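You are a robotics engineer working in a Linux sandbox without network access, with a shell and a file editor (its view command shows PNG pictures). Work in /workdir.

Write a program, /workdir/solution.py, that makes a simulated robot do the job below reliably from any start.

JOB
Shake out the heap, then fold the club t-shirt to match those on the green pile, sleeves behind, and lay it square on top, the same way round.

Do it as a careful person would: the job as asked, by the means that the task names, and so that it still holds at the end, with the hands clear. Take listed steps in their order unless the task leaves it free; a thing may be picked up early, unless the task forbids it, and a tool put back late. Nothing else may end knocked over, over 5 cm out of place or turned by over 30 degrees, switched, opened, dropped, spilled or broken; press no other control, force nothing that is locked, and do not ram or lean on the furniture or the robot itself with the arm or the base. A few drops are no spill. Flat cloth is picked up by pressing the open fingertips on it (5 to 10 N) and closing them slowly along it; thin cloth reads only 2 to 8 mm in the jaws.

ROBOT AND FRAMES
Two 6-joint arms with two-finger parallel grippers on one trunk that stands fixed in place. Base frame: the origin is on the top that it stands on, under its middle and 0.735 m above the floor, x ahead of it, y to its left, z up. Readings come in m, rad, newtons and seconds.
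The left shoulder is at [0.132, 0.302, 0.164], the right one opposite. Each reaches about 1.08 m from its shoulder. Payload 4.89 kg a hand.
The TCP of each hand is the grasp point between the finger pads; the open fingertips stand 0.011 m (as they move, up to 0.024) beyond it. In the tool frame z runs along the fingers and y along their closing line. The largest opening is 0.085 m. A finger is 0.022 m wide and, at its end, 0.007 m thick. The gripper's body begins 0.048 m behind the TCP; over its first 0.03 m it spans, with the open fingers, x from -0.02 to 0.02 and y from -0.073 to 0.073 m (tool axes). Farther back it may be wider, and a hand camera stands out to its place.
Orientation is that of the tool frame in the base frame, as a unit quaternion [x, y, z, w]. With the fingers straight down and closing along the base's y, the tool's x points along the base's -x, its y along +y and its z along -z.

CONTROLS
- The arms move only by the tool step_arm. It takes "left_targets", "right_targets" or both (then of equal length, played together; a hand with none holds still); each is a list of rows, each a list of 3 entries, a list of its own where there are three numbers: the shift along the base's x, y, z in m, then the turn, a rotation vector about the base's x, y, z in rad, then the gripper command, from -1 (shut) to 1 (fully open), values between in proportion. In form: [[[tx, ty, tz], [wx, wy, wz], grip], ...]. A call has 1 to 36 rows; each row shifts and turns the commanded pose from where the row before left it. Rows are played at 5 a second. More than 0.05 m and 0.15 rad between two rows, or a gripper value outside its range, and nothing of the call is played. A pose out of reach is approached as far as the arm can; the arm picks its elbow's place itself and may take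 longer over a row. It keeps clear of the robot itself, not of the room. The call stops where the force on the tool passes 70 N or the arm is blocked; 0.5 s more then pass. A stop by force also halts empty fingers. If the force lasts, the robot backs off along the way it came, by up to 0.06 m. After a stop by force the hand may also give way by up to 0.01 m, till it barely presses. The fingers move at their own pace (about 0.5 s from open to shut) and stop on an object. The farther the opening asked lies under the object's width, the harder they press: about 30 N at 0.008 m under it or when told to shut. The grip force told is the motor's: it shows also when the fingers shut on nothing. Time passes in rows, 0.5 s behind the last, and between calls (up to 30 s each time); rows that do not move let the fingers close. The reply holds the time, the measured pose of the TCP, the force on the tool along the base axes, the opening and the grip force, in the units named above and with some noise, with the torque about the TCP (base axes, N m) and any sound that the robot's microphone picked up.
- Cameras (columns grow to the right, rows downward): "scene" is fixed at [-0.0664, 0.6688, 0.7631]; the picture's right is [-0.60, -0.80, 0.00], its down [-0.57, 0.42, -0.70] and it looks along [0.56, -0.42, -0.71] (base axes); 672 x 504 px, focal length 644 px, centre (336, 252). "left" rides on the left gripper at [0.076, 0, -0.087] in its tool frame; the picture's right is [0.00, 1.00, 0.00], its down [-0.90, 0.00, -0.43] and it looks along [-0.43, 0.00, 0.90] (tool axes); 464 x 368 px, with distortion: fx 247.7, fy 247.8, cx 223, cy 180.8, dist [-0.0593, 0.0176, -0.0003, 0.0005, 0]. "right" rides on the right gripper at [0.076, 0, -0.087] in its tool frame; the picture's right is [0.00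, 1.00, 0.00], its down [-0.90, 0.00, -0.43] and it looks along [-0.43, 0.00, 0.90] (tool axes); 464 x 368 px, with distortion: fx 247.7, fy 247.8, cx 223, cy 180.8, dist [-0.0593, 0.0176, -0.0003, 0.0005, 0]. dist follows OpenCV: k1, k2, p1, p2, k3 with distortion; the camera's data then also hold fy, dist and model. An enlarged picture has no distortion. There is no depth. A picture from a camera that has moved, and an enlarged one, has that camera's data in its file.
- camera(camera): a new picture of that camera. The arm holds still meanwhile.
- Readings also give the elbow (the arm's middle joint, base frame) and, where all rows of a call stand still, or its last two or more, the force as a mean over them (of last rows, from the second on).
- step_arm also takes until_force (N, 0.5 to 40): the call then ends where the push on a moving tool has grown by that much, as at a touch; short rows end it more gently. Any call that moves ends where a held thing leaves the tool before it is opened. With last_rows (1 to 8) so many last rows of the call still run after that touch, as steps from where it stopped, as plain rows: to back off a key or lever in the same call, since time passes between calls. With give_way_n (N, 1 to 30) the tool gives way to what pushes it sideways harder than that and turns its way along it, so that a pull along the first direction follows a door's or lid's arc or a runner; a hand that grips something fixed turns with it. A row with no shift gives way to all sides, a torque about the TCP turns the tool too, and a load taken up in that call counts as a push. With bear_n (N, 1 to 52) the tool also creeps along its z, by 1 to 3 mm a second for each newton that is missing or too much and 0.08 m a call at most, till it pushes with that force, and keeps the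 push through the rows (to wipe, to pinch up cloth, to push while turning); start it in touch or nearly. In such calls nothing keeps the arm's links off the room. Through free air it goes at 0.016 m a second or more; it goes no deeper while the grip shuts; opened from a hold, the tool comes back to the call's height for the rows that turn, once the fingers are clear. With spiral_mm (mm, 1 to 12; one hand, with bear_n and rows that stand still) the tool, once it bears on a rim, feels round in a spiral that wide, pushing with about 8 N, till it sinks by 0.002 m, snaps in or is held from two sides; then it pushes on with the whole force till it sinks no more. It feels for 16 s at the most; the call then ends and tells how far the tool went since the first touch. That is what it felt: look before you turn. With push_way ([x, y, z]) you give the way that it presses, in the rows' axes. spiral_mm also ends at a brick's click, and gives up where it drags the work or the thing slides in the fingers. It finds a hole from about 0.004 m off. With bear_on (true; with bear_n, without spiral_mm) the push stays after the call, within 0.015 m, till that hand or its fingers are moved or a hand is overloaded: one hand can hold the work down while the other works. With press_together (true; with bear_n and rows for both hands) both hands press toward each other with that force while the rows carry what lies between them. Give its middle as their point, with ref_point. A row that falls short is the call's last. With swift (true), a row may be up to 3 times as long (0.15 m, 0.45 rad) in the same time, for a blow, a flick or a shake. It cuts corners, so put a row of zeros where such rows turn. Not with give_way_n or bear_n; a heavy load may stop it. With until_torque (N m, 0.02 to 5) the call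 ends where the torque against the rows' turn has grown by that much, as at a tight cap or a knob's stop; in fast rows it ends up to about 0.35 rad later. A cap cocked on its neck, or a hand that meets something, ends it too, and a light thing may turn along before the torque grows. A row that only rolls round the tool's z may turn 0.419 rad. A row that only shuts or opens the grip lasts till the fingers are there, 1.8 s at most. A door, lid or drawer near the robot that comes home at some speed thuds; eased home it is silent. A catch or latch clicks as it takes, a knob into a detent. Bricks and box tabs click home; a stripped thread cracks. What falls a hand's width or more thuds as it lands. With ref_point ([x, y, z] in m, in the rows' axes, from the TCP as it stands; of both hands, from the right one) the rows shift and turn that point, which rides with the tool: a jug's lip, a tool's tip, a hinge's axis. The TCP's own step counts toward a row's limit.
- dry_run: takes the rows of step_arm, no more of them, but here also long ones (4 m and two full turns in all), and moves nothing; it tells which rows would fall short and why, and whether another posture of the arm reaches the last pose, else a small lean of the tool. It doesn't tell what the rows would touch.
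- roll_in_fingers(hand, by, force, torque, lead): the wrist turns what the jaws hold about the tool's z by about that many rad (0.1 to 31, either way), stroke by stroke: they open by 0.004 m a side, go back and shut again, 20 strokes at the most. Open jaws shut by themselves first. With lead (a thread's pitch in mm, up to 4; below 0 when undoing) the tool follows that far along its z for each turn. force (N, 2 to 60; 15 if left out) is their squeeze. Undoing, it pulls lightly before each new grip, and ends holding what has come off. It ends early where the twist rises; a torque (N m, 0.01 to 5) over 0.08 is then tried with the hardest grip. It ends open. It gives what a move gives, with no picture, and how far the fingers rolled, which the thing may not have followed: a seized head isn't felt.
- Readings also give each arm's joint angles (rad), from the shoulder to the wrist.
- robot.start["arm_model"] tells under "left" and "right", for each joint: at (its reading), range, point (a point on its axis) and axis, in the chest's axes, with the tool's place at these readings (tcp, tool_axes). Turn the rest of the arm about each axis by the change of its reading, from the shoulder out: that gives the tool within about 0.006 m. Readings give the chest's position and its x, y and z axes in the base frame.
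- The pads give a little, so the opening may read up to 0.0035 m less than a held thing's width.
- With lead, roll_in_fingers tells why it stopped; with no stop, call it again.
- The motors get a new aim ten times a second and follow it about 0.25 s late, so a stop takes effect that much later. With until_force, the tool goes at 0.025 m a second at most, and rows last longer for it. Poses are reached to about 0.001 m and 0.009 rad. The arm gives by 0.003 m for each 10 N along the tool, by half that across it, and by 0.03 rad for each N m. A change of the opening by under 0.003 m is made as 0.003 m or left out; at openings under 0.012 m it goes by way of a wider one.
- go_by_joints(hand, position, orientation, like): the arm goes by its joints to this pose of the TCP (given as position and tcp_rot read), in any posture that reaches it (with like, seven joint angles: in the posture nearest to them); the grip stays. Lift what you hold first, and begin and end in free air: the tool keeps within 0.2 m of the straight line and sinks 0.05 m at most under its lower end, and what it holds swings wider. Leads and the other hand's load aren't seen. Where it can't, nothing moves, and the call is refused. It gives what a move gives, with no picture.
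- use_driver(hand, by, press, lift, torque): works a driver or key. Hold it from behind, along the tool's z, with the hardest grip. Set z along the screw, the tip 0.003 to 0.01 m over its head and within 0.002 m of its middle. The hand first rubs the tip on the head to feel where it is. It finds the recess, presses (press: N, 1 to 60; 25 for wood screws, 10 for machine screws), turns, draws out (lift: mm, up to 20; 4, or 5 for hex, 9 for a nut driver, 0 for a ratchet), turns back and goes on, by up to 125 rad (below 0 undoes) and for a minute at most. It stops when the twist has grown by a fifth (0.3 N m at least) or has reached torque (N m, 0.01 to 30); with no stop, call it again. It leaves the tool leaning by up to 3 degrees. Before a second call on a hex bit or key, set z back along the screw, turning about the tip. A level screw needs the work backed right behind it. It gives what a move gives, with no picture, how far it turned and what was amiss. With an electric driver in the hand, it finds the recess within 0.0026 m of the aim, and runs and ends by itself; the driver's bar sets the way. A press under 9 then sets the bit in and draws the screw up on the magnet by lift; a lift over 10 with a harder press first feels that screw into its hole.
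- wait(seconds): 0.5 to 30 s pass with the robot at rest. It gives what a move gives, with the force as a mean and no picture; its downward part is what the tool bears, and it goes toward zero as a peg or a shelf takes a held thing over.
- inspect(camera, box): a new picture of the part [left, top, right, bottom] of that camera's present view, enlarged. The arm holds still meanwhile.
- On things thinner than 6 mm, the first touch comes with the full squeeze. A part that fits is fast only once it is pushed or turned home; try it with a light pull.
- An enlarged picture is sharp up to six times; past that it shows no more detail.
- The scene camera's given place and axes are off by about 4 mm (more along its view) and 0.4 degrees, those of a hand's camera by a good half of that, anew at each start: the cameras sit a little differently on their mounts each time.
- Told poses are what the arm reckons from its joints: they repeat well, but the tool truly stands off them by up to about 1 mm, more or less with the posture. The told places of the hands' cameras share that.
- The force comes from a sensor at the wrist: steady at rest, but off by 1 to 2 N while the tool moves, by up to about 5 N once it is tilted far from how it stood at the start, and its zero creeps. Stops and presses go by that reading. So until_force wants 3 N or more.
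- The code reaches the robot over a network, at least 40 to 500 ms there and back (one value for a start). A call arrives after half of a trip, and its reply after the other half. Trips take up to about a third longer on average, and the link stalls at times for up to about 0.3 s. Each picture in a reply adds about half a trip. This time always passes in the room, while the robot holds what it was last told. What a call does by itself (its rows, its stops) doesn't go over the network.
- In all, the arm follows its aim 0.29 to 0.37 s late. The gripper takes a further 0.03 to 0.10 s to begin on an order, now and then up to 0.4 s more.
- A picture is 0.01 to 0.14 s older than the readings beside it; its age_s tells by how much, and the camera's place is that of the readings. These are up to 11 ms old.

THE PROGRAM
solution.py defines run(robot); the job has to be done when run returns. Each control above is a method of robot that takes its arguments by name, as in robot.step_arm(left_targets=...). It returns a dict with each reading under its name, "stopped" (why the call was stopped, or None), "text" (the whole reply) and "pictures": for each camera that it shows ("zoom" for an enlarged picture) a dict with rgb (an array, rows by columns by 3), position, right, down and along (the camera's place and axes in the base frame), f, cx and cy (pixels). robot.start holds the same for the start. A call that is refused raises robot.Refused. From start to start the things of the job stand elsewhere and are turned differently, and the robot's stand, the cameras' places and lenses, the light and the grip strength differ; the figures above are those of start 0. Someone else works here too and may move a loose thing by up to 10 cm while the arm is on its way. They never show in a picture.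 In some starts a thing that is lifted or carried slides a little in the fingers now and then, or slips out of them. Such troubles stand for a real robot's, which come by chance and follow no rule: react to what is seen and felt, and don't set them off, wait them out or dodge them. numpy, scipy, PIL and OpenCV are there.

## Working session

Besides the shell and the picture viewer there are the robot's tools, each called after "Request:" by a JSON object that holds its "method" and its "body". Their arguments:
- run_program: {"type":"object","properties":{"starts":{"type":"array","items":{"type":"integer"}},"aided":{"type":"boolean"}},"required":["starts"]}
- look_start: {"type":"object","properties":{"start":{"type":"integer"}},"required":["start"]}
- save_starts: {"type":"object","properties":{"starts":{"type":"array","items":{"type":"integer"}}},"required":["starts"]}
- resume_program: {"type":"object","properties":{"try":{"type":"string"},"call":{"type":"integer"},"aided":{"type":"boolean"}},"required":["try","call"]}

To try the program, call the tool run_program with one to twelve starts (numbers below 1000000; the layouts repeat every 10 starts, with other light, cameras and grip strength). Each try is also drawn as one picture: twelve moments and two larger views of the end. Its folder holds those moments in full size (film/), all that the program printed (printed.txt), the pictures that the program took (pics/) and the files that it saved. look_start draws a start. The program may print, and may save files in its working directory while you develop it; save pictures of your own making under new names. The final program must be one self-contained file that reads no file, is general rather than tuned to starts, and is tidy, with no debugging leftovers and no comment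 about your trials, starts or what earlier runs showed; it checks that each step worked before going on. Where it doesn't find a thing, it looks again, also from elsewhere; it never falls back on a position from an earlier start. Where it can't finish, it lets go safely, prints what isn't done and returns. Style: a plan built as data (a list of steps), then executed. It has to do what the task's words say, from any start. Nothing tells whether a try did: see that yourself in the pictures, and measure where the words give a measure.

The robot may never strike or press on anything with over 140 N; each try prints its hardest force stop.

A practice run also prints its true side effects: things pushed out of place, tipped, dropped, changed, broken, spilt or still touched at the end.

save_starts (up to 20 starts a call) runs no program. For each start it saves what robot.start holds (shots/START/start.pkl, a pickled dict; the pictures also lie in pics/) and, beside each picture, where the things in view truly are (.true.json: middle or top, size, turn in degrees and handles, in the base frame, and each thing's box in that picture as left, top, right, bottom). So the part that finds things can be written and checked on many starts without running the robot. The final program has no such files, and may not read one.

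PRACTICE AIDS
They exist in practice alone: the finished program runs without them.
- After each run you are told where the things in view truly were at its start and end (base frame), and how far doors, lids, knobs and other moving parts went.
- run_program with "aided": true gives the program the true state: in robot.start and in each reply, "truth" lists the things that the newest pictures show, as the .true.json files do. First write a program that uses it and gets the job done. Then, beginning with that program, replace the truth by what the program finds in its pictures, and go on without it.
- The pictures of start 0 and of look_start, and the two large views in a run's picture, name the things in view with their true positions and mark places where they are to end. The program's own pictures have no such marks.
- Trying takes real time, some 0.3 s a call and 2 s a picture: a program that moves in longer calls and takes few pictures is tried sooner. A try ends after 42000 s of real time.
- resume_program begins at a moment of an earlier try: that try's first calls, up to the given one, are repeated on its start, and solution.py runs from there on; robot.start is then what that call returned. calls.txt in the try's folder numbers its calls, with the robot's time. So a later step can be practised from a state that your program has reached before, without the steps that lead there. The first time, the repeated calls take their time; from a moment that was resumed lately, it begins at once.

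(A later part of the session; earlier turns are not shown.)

```bash
cd /workdir && cat src/b_sight.py
```

```text
# ---------------------------------------------------------------------------------------- sight

CELL = 0.002
CORNER = np.array([-0.31, -0.48])
TABLE = CORNER + CELL * np.stack(np.mgrid[:430, :680], axis=-1)


def mirrored(half):
    """An outline's straight pieces, by part and side, from its left half: {(part, side): points, normals}."""
    parts = {}
    for name, corners in half.items():
        points, normals = [], []
        for a, b in zip(np.array(corners), np.array(corners[1:])):
            count = max(1, round(norm(b - a) / 0.006))
            points += [a + (b - a) * (i + 0.5) / count for i in range(count)]
            normals += [unit([b[1] - a[1], a[0] - b[0]])] * count
        for side in (1, -1):
            parts[name, side] = np.array(points) * [side, 1], np.array(normals) * [side, 1]
    return parts


# The flat shirt, from the middle of its hem toward the collar
HEM_CORNER, SLEEVE_CORNER, SHIRT_LENGTH = np.array([0.18, 0.0]), np.array([0.274, 0.368]), 0.478
SHIRT = mirrored({
    'hem': [(0, 0), HEM_CORNER],
    'seam': [HEM_CORNER, (0.182, 0.28)],
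    'cuff': [(0.182, 0.28), (0.222, 0.272), SLEEVE_CORNER],
    'shoulder': [SLEEVE_CORNER, (0.17, 0.43), (0.056, SHIRT_LENGTH)],
    'neck': [(0.056, SHIRT_LENGTH), (0.033, 0.47), (0, 0.467)]})

# A shirt of the pile, from its middle toward the fold
PILE_WIDTH, PILE_LENGTH, PILE_HEIGHT = 0.215, 0.244, 0.041
PILE = mirrored({'edge': [(0, -0.118), (0.085, -0.118), (0.104, -0.09), (0.11, 0), (0.1, 0.112), (0, 0.122)]})


def green(rgb):
    r, g, b = np.moveaxis(cv2.GaussianBlur(rgb.astype('f4'), (0, 0), 0.8), -1, 0)
    return (g - r > 0.12 * (g + r) + 2) & (g - b > 0.02 * (g + b))


def distortion(picture, x, y):
    """How the lens scales and shifts a point of the picture."""
    k1, k2, p1, p2, k3 = picture.get('dist', np.zeros(5))
    r = x * x + y * y
    return (1 + r * (k1 + r * (k2 + r * k3)),
            2 * p1 * x * y + p2 * (r + 2 * x * x), 2 * p2 * x * y + p1 * (r + 2 * y * y))


def project(picture, points):
    way = points - picture['position']
    depth = np.maximum(way @ picture['along'], 1e-3)
    x, y = (np.clip(way @ picture[axis] / depth, -1.5, 1.5) for axis in ('right', 'down'))
    scale, dx, dy = distortion(picture, x, y)
    return (picture['cx'] + picture['f'] * (x * scale + dx),
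            picture['cy'] + picture.get('fy', picture['f']) * (y * scale + dy))


def rays(picture):
    """The direction in which each pixel looks."""
    row, column = np.indices(picture['rgb'].shape[:2])
    x = x0 = (column - picture['cx']) / picture['f']
    y = y0 = (row - picture['cy']) / picture.get('fy', picture['f'])
    for _ in range(6):
        scale, dx, dy = distortion(picture, x, y)
        x, y = (x0 - dx) / scale, (y0 - dy) / scale
    return x[..., None] * picture['right'] + y[..., None] * picture['down'] + picture['along']


def green_from_above(pictures, height):
    """The cells of the table that show green at this height, each by the nearest camera that sees it."""
    cells = np.dstack([TABLE, np.full(TABLE.shape[:2], height)])
    found, nearest = np.zeros(TABLE.shape[:2], bool), np.full(TABLE.shape[:2], np.inf)
    for picture in pictures:
        column, row = project(picture, cells)
        rows, columns = picture['rgb'].shape[:2]
        behind_fingers = (row > 214) & (abs(column - picture['cx']) > 75) | (row > 330)
        seen = (column > 0) & (column < columns - 1) & (row > 0) & (row < rows - 1) & ~behind_fingers
        shows = cv2.remap(green(picture['rgb']).astype('f4'), column.astype('f4'), row.astype('f4'),
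                          cv2.INTER_LINEAR) > 0.5
        distance = np.linalg.norm(cells - picture['position'], axis=-1) + ~seen
        found = np.where(distance < nearest, shows, found)
        nearest = np.minimum(nearest, distance)
    return found


def blobs(mask, least):
    """The mask's connected parts of more than so many pixels, filled, the largest first."""
    mask = ndimage.binary_closing(ndimage.binary_opening(mask, np.ones((2, 2))), np.ones((3, 3)))
    labels, _ = ndimage.label(mask)
    sizes = np.bincount(labels.ravel())
    return [ndimage.binary_fill_holes(labels == i) for i in np.argsort(-sizes) if i and sizes[i] > least]


class Shape:
    """The silhouette of a green thing on the table, and the white print within it."""

    def __init__(self, mask, is_green):
        self.mask, self.points, self.white = mask, TABLE[mask], TABLE[mask & ~is_green]
        self.centre, self.area = self.points.mean(axis=0), mask.sum() * CELL ** 2
        self.rim = TABLE[mask & ~ndimage.binary_erosion(mask)]
        beyond = ndimage.distance_transform_edt(~mask) - ndimage.distance_transform_edt(mask)
        self.beyond = ndimage.gaussian_filter(CELL * (beyond - 0.5 * np.sign(beyond)), 1)

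    def outside(self, points):
        """How far these points lie outside the silhouette."""
        return ndimage.map_coordinates(self.beyond, ((points - CORNER) / CELL).T, order=1, mode='nearest')

    def search(self, parts):
        """The frames in which these parts of an outline lie best along the rim, the best first."""
        points, normals = map(np.concatenate, zip(*parts))
        middle = points.mean(axis=0)
        blurred = ndimage.gaussian_filter(self.mask.astype('f4'), 4)[::2, ::2]
        slopes, radius = np.gradient(blurred), int(np.linalg.norm(points - middle, axis=1).max() / CELL / 2) + 1
        found = []
        for angle in range(0, 360, 4):
            turn = Frame((0, 0), angle)
            cells = tuple(np.round(turn.place(points - middle) / CELL / 2).astype(int).T + radius)
            score = 0
            for slope, weights in zip(slopes, turn.place(normals).T):
                kernel = np.zeros((2 * radius + 1,) * 2, 'f4')
                np.add.at(kernel, cells, -weights)
                score = score + cv2.filter2D(slope, -1, kernel, borderType=cv2.BORDER_CONSTANT)
            best = np.unravel_index(score.argmax(), score.shape)
            found.append((score[best], Frame(TABLE[::2, ::2][best] - turn.place(middle), angle)))
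        peaks = [item for i, item in enumerate(found)
                 if item[0] >= max(found[(i + k) % len(found)][0] for k in range(-3, 4))]
        return [self.fit(parts, frame) for _, frame in sorted(peaks, key=lambda item: -item[0])[:4]]

    def fit(self, parts, frame):
        """The frame near this one in which these parts of an outline follow the rim."""
        points = np.concatenate([part[0] for part in parts])
        best = optimize.least_squares(lambda x: self.outside(Frame(x[:2], x[2]).place(points)),
                                      [*frame.origin, frame.angle], loss='cauchy', f_scale=0.005,
                                      x_scale=[0.005, 0.005, 1], max_nfev=40).x
        return Frame(best[:2], best[2])

    def follows(self, part, frame, within=0.012):
        """The share of this part of an outline that the rim follows."""
        points, normals = part
        inner, outer = (self.outside(frame.place(points + way * within * normals)) for way in (-1, 1))
        return np.mean((inner < 0) & (outer > 0))

    def white_area(self, frame, low, high):
        """The area of the print that shows between two corners in this frame."""
        white = frame.local(self.white)
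        return np.all((white > low) & (white < high), axis=1).sum() * CELL ** 2

    def tip(self, place):
        """How sharp the rim is at this place (0.5 is straight, 0 a spike) and the way it points."""
        near = self.points[np.linalg.norm(self.points - place, axis=1) < 0.035]
        return len(near) * CELL ** 2 / (np.pi * 0.035 ** 2), unit(place - near.mean(axis=0))

    def corner(self, place, way, within):
        """The point of the rim near this place that reaches farthest that way."""
        near = self.rim[np.linalg.norm(self.rim - place, axis=1) < within]
        if not len(near):
            return None
        reach = near @ unit(way)
        return near[reach > reach.max() - 0.002].mean(axis=0)

    def box(self, angle):
        """The frame, width and length of the rectangle round the silhouette, headed about this way."""
        turn = cv2.minAreaRect(self.rim.astype('f4'))[2]
        frame = Frame(self.centre, angle + wrap(turn - angle, 90))
        low, high = np.percentile(frame.local(self.points), [0.5, 99.5], axis=0)
        return (Frame(frame.place((low + high) / 2), frame.angle), *(high - low + CELL))


def shapes(pictures, height, without=None):
    """The green things in these pictures, the largest first; a pile's frame leaves that pile out."""
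    is_green = green_from_above(pictures, height)
    if without is not None:
        is_green &= np.any(abs(without.local(TABLE)) > np.array([PILE_WIDTH, PILE_LENGTH]) / 2 + 0.03, axis=-1)
    return [Shape(mask, is_green) for mask in blobs(is_green, 0.008 / CELL ** 2)]


def lowest_point(picture, top):
    """The lowest point of what hangs from `top`, were it in the upright plane that faces the camera."""
    eye, ways = picture['position'], rays(picture)
    ahead = unit((top - eye) * [1, 1, 0])
    points = eye + ways * ((top - eye) @ ahead / np.maximum(ways @ ahead, 1e-3))[..., None]
    off_plumb = np.linalg.norm((points - top)[..., :2], axis=-1)
    parts = blobs(green(picture['rgb']) & (off_plumb < 0.15) & (points[..., 2] > 0), 60)
    if not parts:
        raise Setback('the shirt is not to be seen hanging')
    cloth = points[max(parts, key=lambda part: (part & (off_plumb < 0.08)).sum())]
    bottom = cloth[:, 2].min()
    return np.r_[cloth[cloth[:, 2] < bottom + 0.008, :2].mean(axis=0), bottom]
```

```bash
cd /workdir && cat dev/steps.py
```

```text
from core import *
from prim import lowest
W,L,SPAN,VS=0.355,0.49,0.532,0.38
HOLD=np.array([0.42,0.22,0.83])
def hang_pose(h,roll=140):
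    q=pointing(h,HOLD*[1,SIDE[h],1],52); q[3]-=roll*SIDE[h]; return q
def view_pose(h,z=0.36):
    c=HOLD*[1,-SIDE[h],0]+[0,0,z]; q=pointing(h,c,70,OPEN,-18*SIDE[h]); return changed(q,-0.2*fingers(q))
def top_pose(h): return camera_pose([0.40,0.17*SIDE[h],0.5],0,-9)
def two(w,x=0.33,z=0.58,tilt=10):
    return {h:pose([x,SIDE[h]*w/2,z],-90*SIDE[h],(0,tilt*SIDE[h])) for h in HANDS}
def pinch(b,spots,shift=None,force=7,n=5,z=0.003,high=0.16):
    """spots: hand -> pose at the table with the opening to use"""
    low={h:changed(q,z=(tip_length(q[6])+0.001)*np.cos(np.radians(norm(made_safe(h,q)[4:6])))+z+0.004) for h,q in spots.items()}
    b.move(*([{h:changed(q,z=high) for h,q in spots.items()}] if high else []),{h:changed(q,(0,0,0.03)) for h,q in low.items()},low,tag='down')
    sh=shift or {}
    b.rows({h:[(STILL,STILL,q[6])]*3+[(np.r_[sh.get(h,(0,0)),0]/n,STILL,q[6]*(1-(i+1)/n)) for i in range(n)] for h,q in spots.items()},'press',bear_n=force)
    b.tell('pinched')
def shake(b,hands,amp=(0,0,-0.12),n=2,k=1,rest=1):
    a=np.array(amp,float)
    b.rows({h:([(a,STILL,0)]*k+[(STILL,STILL,0)]*rest+[(-a,STILL,0)]*k+[(STILL,STILL,0)]*rest)*n for h in hands},'shake',swift=True)
def take_lowest(b,h,tilt=70,up=0.016,tries=2):
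    top=b.at[OTHER[h]][:3]
    a=lowest(b.pic(h),top); q=pointing(h,a[0],tilt,OPEN); zt=fingers(q)
    b.move({h:changed(q,-0.12*zt-[0,0,0.02])})
    c=lowest(b.pic(h),top); x,e=tri([a[1],c[1]],[a[2],c[2]]); log('    tip',r3(a[0]),r3(c[0]),r3(x),round(e,4))
    x=c[1]+c[2]*((x-c[1])@c[2])
    if e>0.004 or np.linalg.norm((x-top)[:2])>0.1: log('    doubtful tip')
    q[:3]=x+[0,0,up]; g=changed(q,0.002*zt,opening=SHUT)
    b.move({h:changed(q,-0.06*zt)},{h:changed(q,0.002*zt)},{h:g},{h:g},step=0.035,tag='take')
    b.tell('taken')
    if not 0.001<b.last[h+'_opening']<0.012 and tries:
        b.move({h:q},{h:q},{h:changed(q,-0.1*zt)},{h:view_pose(h)}); b.r.wait(seconds=2); return take_lowest(b,h,tries=tries-1)
    return norm(q[:3]-top)
def top_pics(b,tag):
    b.move({h:top_pose(h) for h in HANDS},tag='top')
    P=[b.pic(h) for h in HANDS]
    pickle.dump((P,b.shirt()),open(f'top_{b.r.n:03d}_{tag}.pkl','wb'))
    return P
def let_go(b,away,o=0.03,high=0.12):
    b.move(*[{h:changed(b.at[h],np.r_[d*a,z],opening=o) for h,a in away.items()} for d,z in ((0,0),(0,0),(0.012,0.015),(0.025,0.05),(0.025,high))],tag='letgo')
def fake(b,c):
    if os.environ.get('START'): b.r.raw.fake=[r3([*p,0]) for p in c]
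def corners(b): return np.array(b.shirt()['own_corners'])[:,:2]
def heap(b,v):
    b.move(dict(left=pose([0.33,0.50,0.35],0,(25,0),OPEN),right=view_pose('right')))
    p=b.pic('left'); bl=min(blobs(green(p['rgb'])),key=lambda k:norm(outline(p,k).mean(0)-[0.3,0.45]))
    T,c=tips(outline(p,bl,0.01))
    _,_,t,d=[t for t in T if norm(t[2]-BASE['left'])>0.24][0]; d=unit(d+unit(t-c)); g=t-0.018*d
    pinch(b,dict(left=pose([*g,0],jaw_yaw('left',g,ang(d)+90),opening=0.06)),z=0.006,high=0.11)
    b.move(b.each(['left'],by=(0,0,0.15)),dict(left=pointing('left',[0.37,0.3,0.5])),dict(left=hang_pose('left',0)))
    b.tell('hung')
    if v['shake']=='z': shake(b,['left'],(0.04,-0.01,-0.14),3,2,0)
    if v['shake']=='x': shake(b,['left'],(0.07,0,-0.02),3,2,0); b.r.wait(seconds=1.5)
    if v['shake']=='y': shake(b,['left'],(0.03,-0.1,-0.06),3,1,0); b.r.wait(seconds=1)
def swap(b,h):
    o=OTHER[h]
    pn=pointing(h,[0.38,0.06*SIDE[h],0.58],25); pn[3]-=50*SIDE[h]; po=pointing(o,[0.38,0.2*SIDE[o],0.44],15); op=changed(po,opening=OPEN)
    b.move({o:po,h:pn},{o:op},{o:op},{o:changed(op,(0,0.03*SIDE[o],-0.03)),h:changed((pn+hang_pose(h))/2)},{o:view_pose(o),h:hang_pose(h)},tag='swap')
def stretch(b,D,most=0.605):
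    S=two(D-0.02)
    b.move({h:changed((S[h]+b.at[h])/2,(0,SIDE[h]*0.03,0)) for h in HANDS},S)
    b.rows({h:[((0,SIDE[h]*0.005,0),STILL,0)]*int(np.clip((most+0.02-D)/0.01,1,36)) for h in HANDS},'stretch',until_force=3)
    w=b.at['left'][1]-b.at['right'][1]-0.012; log('w',round(w,3)); return w
def diagonal(b):
    h='right'
    for k in range(4):
        D=take_lowest(b,h); log('D',round(D,3))
        if os.environ.get('START'): b.r.raw.hang+=0.045
        if k:
            w=stretch(b,D)
            if w>0.53 or k==3: break
        swap(b,h); h=OTHER[h]
    b.move(two(w)); shake(b,HANDS,(0.08,0,-0.05),2,1,1); b.tell('shaken')
    pl=np.array([-0.075,0.21]); u=dirv(132); pr=pl-w*u; way=[two(w,0.54,0.45,0),two(w,0.54,0.10,0),two(w,0.45,0.06,0)]
    for a,c in ((100,(0.33,-0.02)),(118,(0.21,-0.04)),(132,(pr+pl)/2)):
        way.append({h:pose([*(np.array(c)+SIDE[h]*w/2*dirv(a)),0.04],a-90-90*SIDE[h]) for h in HANDS})
    b.move(*way,tag='lay'); b.tell('laid')
    let_go(b,{h:SIDE[h]*u for h in HANDS})
    n=dirv(42); fake(b,[pl,pl-0.25*u+0.22*n,pr,pl-0.16*u+0.32*n] if start_no()%2 else [pr,pr+0.25*u+0.22*n,pl,pr+0.16*u+0.32*n])
def side_lay(b,hem,sleeve,dh,ds):
    """hem, sleeve: corner places; dh, ds their outward bisectors"""
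    G={'hem':hem-0.02*dh,'sleeve':sleeve-0.02*ds}; line=hem-sleeve
    hh='left' if line@dirv(90+35*np.sign(hem[1]+sleeve[1]))>0 else 'right'; P={hh:G['hem'],OTHER[hh]:G['sleeve']}; Dn={hh:dh,OTHER[hh]:ds}
    a=90+wrap(ang(P['left']-P['right'])-90); log('side',hh,'has hem',round(a))
    Y={}
    for h in HANDS:
        n=heading(h,P[h]); Y[h]=n+np.clip(a-90-90*SIDE[h]-n,-168,168)
    pinch(b,{h:pose([*P[h],0],Y[h],opening=0.045) for h in HANDS})
    d=norm(P['left']-P['right']); c=(P['left']+P['right'])/2
    b.move(b.each(HANDS,by=(0,0,0.1)),{h:pose([*((c+[0.36,0])/2+SIDE[h]*d/2*dirv((a+90)/2)),0.33],(Y[h]-90*SIDE[h])/2) for h in HANDS},two(0.34)); b.tell('up')
    w=stretch(b,0.36,0.42); b.move(two(w))
    shake(b,HANDS,(0.08,0,-0.05),2,1,1); b.pic('scene')
    s=-SIDE[hh]; ev=dirv(s*99); eu=dirv(s*9); c=np.array([0.104,-0.17*s])
    E={hh:c+0.014*eu+0.014*ev}; E[OTHER[hh]]=E[hh]+w*unit(-0.081*eu+0.366*ev); a=ang(E['left']-E['right'])
    b.move(two(w,0.54,0.5,0),two(w,0.54,0.10,0),two(w,0.45,0.06,0),{h:pose([*E[h],0.035],a-90-90*SIDE[h]) for h in HANDS},tag='lay'); b.tell('laid')
    let_go(b,{h:unit(-eu+0.5*SIDE[h]*s*ev) for h in HANDS})
    C=[c,c+W*eu,c+(W+0.088)*eu+VS*ev,c-0.088*eu+VS*ev]
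    fake(b,C if s>0 else [C[1],C[0],C[3],C[2]])
def frame_of(C):
    o=(C[0]+C[1])/2; ev=unit((C[2]+C[3])/2-o); eu=np.array([ev[1],-ev[0]])
    return o,eu,ev,(C[1]-C[0])@eu>0
def fold(b,G,out,d,o,lean=30,lift=0.8,zend=0.012,prefer=None,apart=None,drag=0):
    """G: inner finger places, out: outward direction, d: their distances from the fold line"""
    prefer=prefer or dict(left=-50,right=50); apart=apart or {h:np.zeros(2) for h in G}
    Y={h:jaw_yaw(h,G[h],ang(out),prefer[h]) for h in G}
    pinch(b,{h:pose([*(G[h]+out*o/2),0],Y[h],apart[h],o) for h in G},{h:-out*o/2 for h in G})
    way=[]; G={h:G[h]+out*drag for h in G}
    for t in np.linspace(0,1,13)[0 if drag else 1:]:
        th=np.pi*t; s={}
        for h in G:
            q=made_safe(h,pose([*(G[h]-out*d[h]*(1-np.cos(th))),0.003+lift*d[h]*np.sin(th)+zend*t],Y[h],apart[h]-out*lean*t))
            s[h]=changed(q,-0.024*fingers(q))
        way.append(s)
    b.move(*way,tag='fold',step=0.035); b.pic('scene')
    let_go(b,{h:-out for h in G},0.025)
def flat(b,v):
    heap(b,v); diagonal(b); top_pics(b,'diag')
    C=corners(b); k=0 if norm(C[0]-C[2])>norm(C[1]-C[3]) else 1
    hem,far,sl=C[k],C[k+2],C[3-k]; u=unit(far-hem); n=unit(sl-hem-u*((sl-hem)@u))
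    k=unit(sl-hem); side_lay(b,hem,sl,-1.2*unit(u*np.cos(0.35)+n*np.sin(0.35)),1.1*unit(-u+k*(u@k)))
    for again in range(2):
        top_pics(b,'flat'); C=corners(b); o,eu,ev,down=frame_of(C); log('face down',down)
        if down or again: break
        k=int(C[1][0]>C[0][0]); out=eu*np.sign(eu[0])
        side_lay(b,C[k],np.r_[min(C[3-k][0],0.465),C[3-k][1]],unit(out-ev),1.1*out)
    return C
def sides(b,C,op,F=0.105):
    o,eu,ev,down=frame_of(C); hh='left' if ev[1]<0 else 'right'; hs=OTHER[hh]
    for sx in (-1,1):
        out=eu*np.sign(eu[0])*sx; k=int((C[1]-C[0])@out>0); sl=C[3-k]
        G={hh:C[k]-out*(0.008+op)+0.016*ev,hs:sl-out*(0.016+op+max(0,sl[0]-0.47))}
        fold(b,G,out,{h:(G[h]-o)@out-F for h in HANDS},op); top_pics(b,'side')
def half(b,C,mode,op=0.04):
    o,eu,ev,down=frame_of(C); ex=eu*np.sign(eu[0]); vf=L-0.244-0.006; vg=0.008+op
    hh='left' if ev[1]<0 else 'right'; hs=OTHER[hh]
    if mode==1: fold(b,{hs:o+vg*ev},-ev,{hs:vf-vg},op,prefer={hs:0},lift=0.6,zend=0.025,lean=8,drag=0.10)
    else: fold(b,{hh:o+0.078*ex+vg*ev,hs:o-0.078*ex+vg*ev},-ev,{h:vf-vg for h in HANDS},op,prefer=dict(left=0,right=0),apart={hh:22*ex,hs:-5*ex},lift=0.6,zend=0.025,lean=8,drag=0.10)
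    b.move({hh:top_pose(hh)},tag='top')
    top_pics(b,'half')
    return C-0.10*ev
def pile(b):
    b.move(dict(left=pose([0.36,0.5,0.38],10,(20,0),OPEN)),dict(left=pose([0.14,0.72,0.30],10,(25,0),OPEN)))
    p=b.pic('left'); pickle.dump((p,b.truth),open(f'pile_{b.r.n:03d}.pkl','wb'))
    T=[t for t in b.truth if 'folded' in t['name']]
    if not T: return np.array([0.0,0.66]),dirv(5)
    t=max(T,key=lambda t:t['centre'][2]); return np.array(t['centre'][:2]),dirv(t['yaw']-90)
def carry(b,C,op=0.06,over=0.008):
    o,eu,ev,down=frame_of(C); h='left'
    pc,fw=pile(b)
    b.move(dict(left=pose([0.36,0.5,0.38],0,(10,0),OPEN),right=pointing('right',[0.46,-0.1,0.6],0,OPEN)))
    inner=o+(L+over-op)*ev; y=heading(h,inner)+wrap(ang(ev)+90-heading(h,inner)); turn=ang(fw)+90-y
    log('carry yaw',y,turn)
    pinch(b,{h:pose([*(inner+ev*op/2),0],y,opening=op)},{h:-ev*op/2},z=0.012)
    top=inner-0.16*ev; g=pc-fw*(0.122-op+0.025); z=0.31
    way=[pose([*(inner-0.04*ev),0.13],y),pose([*top,z-0.04],y),pose([0.38,max(top[1],0.25),z],y+turn*0.3),pose([0.36,0.55,z],y+turn*0.7),pose([*(pc+0.2*fw),z],y+turn)]
    b.move(*[{h:q} for q in way],tag='carry'); b.pic('scene')
    way=[pose([*(pc+0.17*fw),0.25],y+turn),pose([*(pc+0.10*fw),0.2],y+turn),pose([*(pc-0.0*fw),0.14],y+turn,-10*fw),pose([*g,0.078],y+turn,-20*fw)]
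    b.move(*[{h:q} for q in way],tag='drape',step=0.03); b.pic('scene')
    let_go(b,{h:-fw},0.04); pile(b)
```

```bash
cd /workdir && cat dev/s2.py dev/s4.py
```

```text
from steps import *
def tipped(h,p,yaw,lean=(0,0),opening=SHUT):
    q=made_safe(h,pose(p,yaw,lean,opening)); return changed(q,-tip_length(max(opening,0.01))*fingers(q))
def tip_of(q): return q[:3]+0.024*fingers(q)
def grab(b,G,force=7,n=5,z=0.003,high=0.14):
    """G: hand -> dict(at: inner finger's place, out, op, yaw, lean)"""
    low={h:tipped(h,[*(g['at']+g['out']*g['op']/2),z+0.005],g['yaw'],g.get('lean',(0,0)),g['op']) for h,g in G.items()}
    b.move(*([{h:changed(q,z=high) for h,q in low.items()}] if high else []),{h:changed(q,(0,0,0.03)) for h,q in low.items()},low,tag='down')
    b.rows({h:[(STILL,STILL,g['op'])]*3+[(np.r_[-g['out']*g['op']/2,0]/n,STILL,g['op']*(1-(i+1)/n)) for i in range(n)] for h,g in G.items()},'press',bear_n=force)
    b.tell('pinched')
def arc(b,G,end,lean=45,lift=0.6,zend=0.012,drag=0,tag='fold',lean0=None):
    way=[]
    for t in np.linspace(0,1,13)[0 if drag else 1:]:
        s={}
        for h,g in G.items():
            a=g['at']+g['out']*drag; d=(end[h]+g['out']*drag-a)/2; l0=np.array(g.get('lean0',g.get('lean',(0,0))),float); l1=np.array(g.get('lean',(0,0)))-g['out']*g.get('end',lean)
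            s[h]=tipped(h,[*(a+d*(1-np.cos(np.pi*t))),0.006+max(lift*norm(d),0.025)*np.sin(np.pi*t)+zend*t],g['yaw'],l0+(l1-l0)*t)
        way.append(s)
    b.move(*way,tag=tag,step=0.035); b.tell(tag)
def sweep(b,away,far,o=0.04,high=0.11):
    st=[]
    for k,z,op in ((o/4,0,o/2),(o/2,-0.004,o),(o/2,-0.004,o),(o/2+far/2,-0.004,o),(o/2+far,-0.002,o),(o/2+far+0.005,0.02,o),(o/2+far,high,o)):
        st.append({h:changed(b.at[h],np.r_[k*a,z],opening=op) for h,a in away.items()})
    b.move(*st,tag='sweep')
def release(b,away,o=0.04,back=0.035,high=0.11):
    st=[]
    for k,z in ((0,0),(0,0),(0,0),(0.6,0.004),(1,0.02),(1.2,high)):
        st.append({h:changed(b.at[h],np.r_[k*back*a,z]-k*0.02*fingers(b.at[h]),opening=o) for h,a in away.items()})
    b.move(*st,tag='letgo')
W=0.345; L=0.478
FH,FS=0.097,0.11
def landing(u,v): return 2*(FH+(FS-FH)*v/L)-u+0.008
def flip(b,C,mh=0.029,ms=0.042):
    o,eu,ev,_=frame_of(C); out=eu*np.sign(eu[0]); k=int(C[1][0]>C[0][0]); hh='left' if ev[1]<0 else 'right'; hs=OTHER[hh]
    ev=unit(unit(C[3-k]-C[k])*0.39-0.0885*out); out=np.array([ev[1],-ev[0]]); out*=np.sign(out[0])
    G={hh:dict(at=C[k]-mh*out+0.014*ev,out=out,op=mh+0.007),hs:dict(at=C[3-k]-ms*out,out=out,op=ms+0.007)}
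    for h,g in G.items(): g['yaw']=jaw_yaw(h,g['at'],ang(out),-90*SIDE[h])
    grab(b,G)
    w=0.377; c=(G['left']['at']+G['right']['at'])/2
    b.move(b.each(HANDS,by=(-0.02,0,0.1)),two(w-0.01,0.38,0.35,0),two(w+0.015)); b.tell('up')
    shake(b,HANDS,(0.08,0,-0.05),2,1,1)
    s=-SIDE[hh]; ev=dirv(s*100); eu=dirv(s*10); th=np.array([0.118,-0.165*s]); U={hh:W/2-mh-0.012,hs:SPAN/2-ms+0.006}; V={hh:0.014,hs:0.378}; o=th+U[hh]*eu-0.014*ev
    G={h:dict(at=o-U[h]*eu+V[h]*ev,out=-eu,yaw=s*9-90*SIDE[h],lean0=-8*eu*(h==hs)) for h in HANDS}
    b.move(two(w,0.54,0.5,0),two(w,0.54,0.10,0),two(w,0.45,0.06,0),{h:tipped(h,[*g['at'],0.008],g['yaw'],g['lean0']) for h,g in G.items()},tag='lay'); b.tell('laid')
    m={hh:mh,hs:ms}; E={hh:W/2,hs:SPAN/2}
    arc(b,G,{h:o-(landing(E[h],V[h])+m[h]-0.003*(h==hs))*eu+V[h]*ev for h in HANDS},lean=30)
    release(b,{h:eu for h in HANDS})
    fake(b,[o-W/2*eu,o+W/2*eu,o+SPAN/2*eu+VS*ev,o-SPAN/2*eu+VS*ev]); return hh
def far_frame(C,k):
    ev=unit(C[3-k]-C[k]); a=ang(ev); a+=np.sign(a)*13.1; ev=dirv(a); eu=np.array([ev[1],-ev[0]]); eu*=np.sign(eu[0])
    return C[k]-W/2*eu,eu,ev
def far_fold(b,C,mh=0.029,ms=0.036,lean=0):
    k=int(C[1][0]>C[0][0]); o,eu,ev=far_frame(C,k); hh='left' if ev[1]<0 else 'right'; hs=OTHER[hh]; log('frame',r3(o),ang(ev))
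    G={hh:dict(at=C[k]-mh*eu+0.014*ev,out=eu,op=mh+0.007),hs:dict(at=C[3-k]-ms*eu,out=eu,op=ms+0.007)}
    for h,g in G.items(): g['yaw']=jaw_yaw(h,g['at'],ang(eu),-90*SIDE[h])
    grab(b,G)
    arc(b,G,{hh:o+(landing(W/2,0)+mh)*eu+0.014*ev,hs:o+(landing(SPAN/2,VS)+ms)*eu+VS*ev},lean=lean)
    sweep(b,{h:-eu for h in HANDS},0.03)
    return o,eu,ev
def half_fold(b,o,eu,ev,m=0.032,ve=0.462,drag=0.09,lean=0):
    hh='left' if ev[1]<0 else 'right'; hs=OTHER[hh]
    G={hh:dict(at=o+0.07*eu+m*ev,out=-ev,op=m+0.008,lean=22*eu),hs:dict(at=o-0.07*eu+m*ev,out=-ev,op=m+0.008,lean=-5*eu)}
    for h,g in G.items(): g['yaw']=jaw_yaw(h,g['at'],ang(ev),-180*SIDE[h])
    grab(b,G,z=0.006)
    arc(b,G,{h:g['at']+(ve-2*m)*ev for h,g in G.items()},lean=lean,zend=0.016,drag=drag,tag='half')
    sweep(b,{h:ev for h in HANDS},0.03)
    b.move({hh:top_pose(hh)},tag='top')

from tops import comp
def mask_points(P,res=0.002):
    im=comp(P,res=res); m=blobs(green(im))[0]; return np.argwhere(m)*res+[-0.15,-0.42]
def box(pts,toward):
    (c,(w,l),a)=cv2.minAreaRect(pts.astype('f4')); a=toward+wrap(a-toward,90); ev=dirv(a); eu=dirv(a-90)
    u=np.percentile(pts@eu,[1,99]); v=np.percentile(pts@ev,[0.5,99.5]); log('box',round(a),r3(u),r3(v),'size',r3([u[1]-u[0],v[1]-v[0]]))
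    return u.mean()*eu+v.mean()*ev,a,u[1]-u[0],v[1]-v[0]
def slide(b,h,c,a,c2,a2,between=None,force=5,lean=(0,0),lift=True,across=90,op=0.08):
    yaw=jaw_yaw(h,c,a+across,heading(h,c)-(a2-a)/2); q=tipped(h,[*c,0.013],yaw,lean,op)
    b.move({h:changed(q,z=0.15)},{h:q},tag='down')
    b.rows({h:[(STILL,STILL,op)]*5},'bear',bear_n=force); b.tell('borne')
    if between: between()
    n=int(max(norm(c2-c)/0.015,abs(a2-a)/6))+1; t=tip_of(b.at[h])[:2]
    b.rows({h:[(np.r_[(c2-c)/n,0],(0,0,np.radians(a2-a)/n),op)]*n},'slide',bear_n=force); b.tell('slid')
    if lift: b.move(b.each([h],by=(0,0,0.1)))
EDGE=0.467
def edge_take(b,c,a,l,over=0.05,op=0.07):
    y=0.04; q=pose([EDGE+0.004+tip_length(op),y,op/2-0.012],90,(90,0),op)
    come=lambda: b.move(dict(left=pose([0.5,y+0.15,0.3],70,(55,0),op)),dict(left=changed(q,(0.025,0,0.09))),dict(left=changed(q,(0.015,0,0))),dict(left=q),tag='edge')
    slide(b,'right',c,a,np.array([EDGE+over-l/2,y]),0,come,lean=(0,-20),lift=False,across=0,op=0.05)
    b.pic('left'); b.pic('scene')
    g=changed(q,(0.024-tip_length(op),0,0),z=0.005,opening=SHUT)
    b.move(*[dict(left=q+(g-q)*t) for t in (0.25,0.5,0.75,1,1)],tag='grip'); b.tell('gripped')
    b.move(b.each(['right'],by=(0,-0.02,0.045)),b.each(['right'],by=(0,-0.15,0.08)),dict(right=pose([0.36,-0.2,0.3],30,(0,0),OPEN)))
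    return y
def zoom(b,p=None,cam='scene',r=110):
    pic=b.r.start.get('pictures',{}).get('scene') or b.pic('scene')
def flip_carry(b,y,pc,fw,depth=0.045,length=0.24):
    R=length-depth; f=np.array([EDGE-R+0.02,y]); way=[]
    for th in (15,30,45,60,75):
        way.append(tipped('left',[f[0]+R*np.cos(np.radians(th))+0.01,y,R*np.sin(np.radians(th))+0.012],90,(90-th,0)))
    z=R+0.085; yaw=90+ang(fw)
    way+=[tipped('left',[0.34,y+0.03,z],90),tipped('left',[0.36,0.5,z],90),tipped('left',[*(pc+0.17*fw),z],yaw)]
    b.move(*[dict(left=q) for q in way],tag='carry'); b.tell('hung'); b.move(dict(right=camera_pose([0.50,0.36,0.25],128,72))); b.pic('right')
    end=pc-fw*(0.122-depth+0.005); way=[]
    for d,zz,ln in ((0.16,R+0.02,0),(0.11,R+0.015,12),(0.04,R-0.03,24),(-0.03,0.10,30)):
        way.append(tipped('left',[*(pc+d*fw),zz],yaw,-ln*fw))
    way.append(tipped('left',[*end,0.058],yaw,-30*fw))
    b.move(*[dict(left=q) for q in way],tag='drape',step=0.03); b.tell('draped'); b.pic('right')
    q=b.at['left']; zt=fingers(q); up=np.r_[fw*np.cos(np.radians(30)),np.sin(np.radians(30))]; o=changed(q,0.01*up,opening=0.022)
    b.move(dict(left=o),dict(left=o),dict(left=o),dict(left=changed(o,np.r_[-0.03*fw,0.025])),dict(left=changed(o,np.r_[-0.04*fw,0.11])),tag='letgo',step=0.025); b.tell('left'); b.pic('right'); b.move(dict(right=top_pose('right')))
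from s3 import *
def pile_truth(b):
    T=sorted([t for t in b.truth if 'folded' in t['name']],key=lambda t:-t['centre'][2]); log('   pile',[(t['centre'],t['yaw']) for t in T])
    return (np.array(T[0]['centre'][:2]),T[0]['yaw']-90) if T else None
def push(b,c,a,c2,a2,face,lean=0,yaw0=None,gap=0.018):
    """face: direction of the push relative to the pile's front"""
    half=0.122 if face%180==0 else 0.1075; half+=0.011
    def at(c,a,back=0,z=0.006):
        d=dirv(a+face); q=tipped('left',[*(c-(half+back)*d),z],yaw0+a,-lean*d,OPEN); R=rotation(q)
        return changed(q,(0,0,0.011*abs(R.apply([1,0,0])[2])+0.05*abs(R.apply([0,1,0])[2])))
    FREE[0]=-6; way=[at(c+(c2-c)*t,a+(a2-a)*t) for t in np.linspace(0,1,9)]
    b.move(dict(left=at(c,a,gap,0.14)),dict(left=at(c,a,gap,0.03)),tag='behind')
    b.move(dict(left=at(c,a,gap)),*[dict(left=q) for q in way],step=0.02,tag='push')
    b.move(dict(left=at(c2,a2,0.015)),dict(left=at(c2,a2,0.025,0.14)),tag='off'); FREE[0]=0
def pile_view(b,c):
    b.move(dict(left=camera_pose([c[0]+0.10,c[1]+0.02,0.42],0,-9) if c[0]>0.2 else pose([0.14,0.72,0.30],10,(25,0),OPEN))); p=b.pic('left'); pickle.dump((p,b.truth),open(f'pile_{b.r.n:03d}.pkl','wb'))
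    return pile_truth(b)
def st(b,tag):
    t=b.shirt()
    if t: o=np.array(t['own_corners']); log('  ==',tag,'open',t['lies_open'],'top',t['top_z'],'hem gap',round(norm(o[0]-o[1]),3),'neck',t['neck'],'quad',r3(np.array(t['corners'])[:,:2]))
def two_carry(b,c,a,l,pc,pa,m=0.04,s=0.072,apart=9):
    ev=dirv(a); eu=dirv(a+90); e=c-l/2*ev
    G={h:dict(at=e+m*ev+SIDE[h]*s*eu,out=-ev,op=m+0.012,lean=apart*SIDE[h]*eu,yaw=a-90*SIDE[h]) for h in HANDS}
    grab(b,G,z=0.008)
    def P(c,a,v,z,ln):
        return {h:tipped(h,[*(c+v*dirv(a)+SIDE[h]*s*dirv(a+90)),z],a-90*SIDE[h],ln*dirv(a)+apart*SIDE[h]*dirv(a+90)) for h in HANDS}
    R=l-m+0.005; T=0.041
    b.move(P(e,a,m,0.03,0),P(e,a,m+0.025,0.10,0),P(e,a,m+0.07,0.17,0),P(e,a,m+0.11,R+0.02,0),P(e,a,m+0.10,R+T+0.04,0),step=0.03,tag='lift'); b.pic('left'); st(b,'hung')
    b.move(P(pc,pa,-0.12,R+T+0.04,0),step=0.03,tag='carry'); b.pic('scene'); st(b,'behind')
    b.move(*[P(pc,pa,v,T+h,ln) for v,h,ln in ((-0.125,R+0.01,0),(-0.105,R-0.015,8),(-0.055,R-0.05,22),(0.0,R-0.10,40),(0.06,0.045,58),(0.122-m+0.005,0.012,68))],step=0.025,tag='lay'); b.pic('left'); st(b,'laid')
    o=b.each(HANDS,by=(0,0,0.011),opening=0.03); fw=np.r_[dirv(pa),0]
    b.move(o,o,o,{h:changed(q,0.05*fw) for h,q in o.items()},{h:changed(q,0.05*fw+(0,0.03*SIDE[h],0.11)) for h,q in o.items()},tag='letgo',step=0.02)
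def shove(b,c,a,c2,a2,face,yaw0,lean=lambda p:0,off=(0,0),gap=0.018,z=0.0015,h='left',step=0.02,n=9,op=OPEN):
    half=0.122 if face%180==0 else 0.1075
    def at(c,a,back=0,up=0):
        d=dirv(a+face); p=c-(half+back)*d+off; ln=lean(p); s,k=np.sin(np.radians(ln)),np.cos(np.radians(ln))
        return tipped(h,[*(p-0.011*k*d),z+0.011*abs(s)+up],yaw0+a,-ln*d,op)
    FREE[0]=100; way=[at(c+(c2-c)*t,a+(a2-a)*t) for t in np.linspace(0,1,n)]
    b.move({h:at(c,a,gap,0.14)},{h:at(c,a,gap,0.02)},tag='behind')
    b.move({h:at(c,a,gap)},*[{h:q} for q in way],step=step,tag='push')
    b.move({h:at(c2,a2,0.012)},{h:at(c2,a2,0.02,0.02)},{h:at(c2,a2,0.02,0.1)},tag='off'); FREE[0]=0
```

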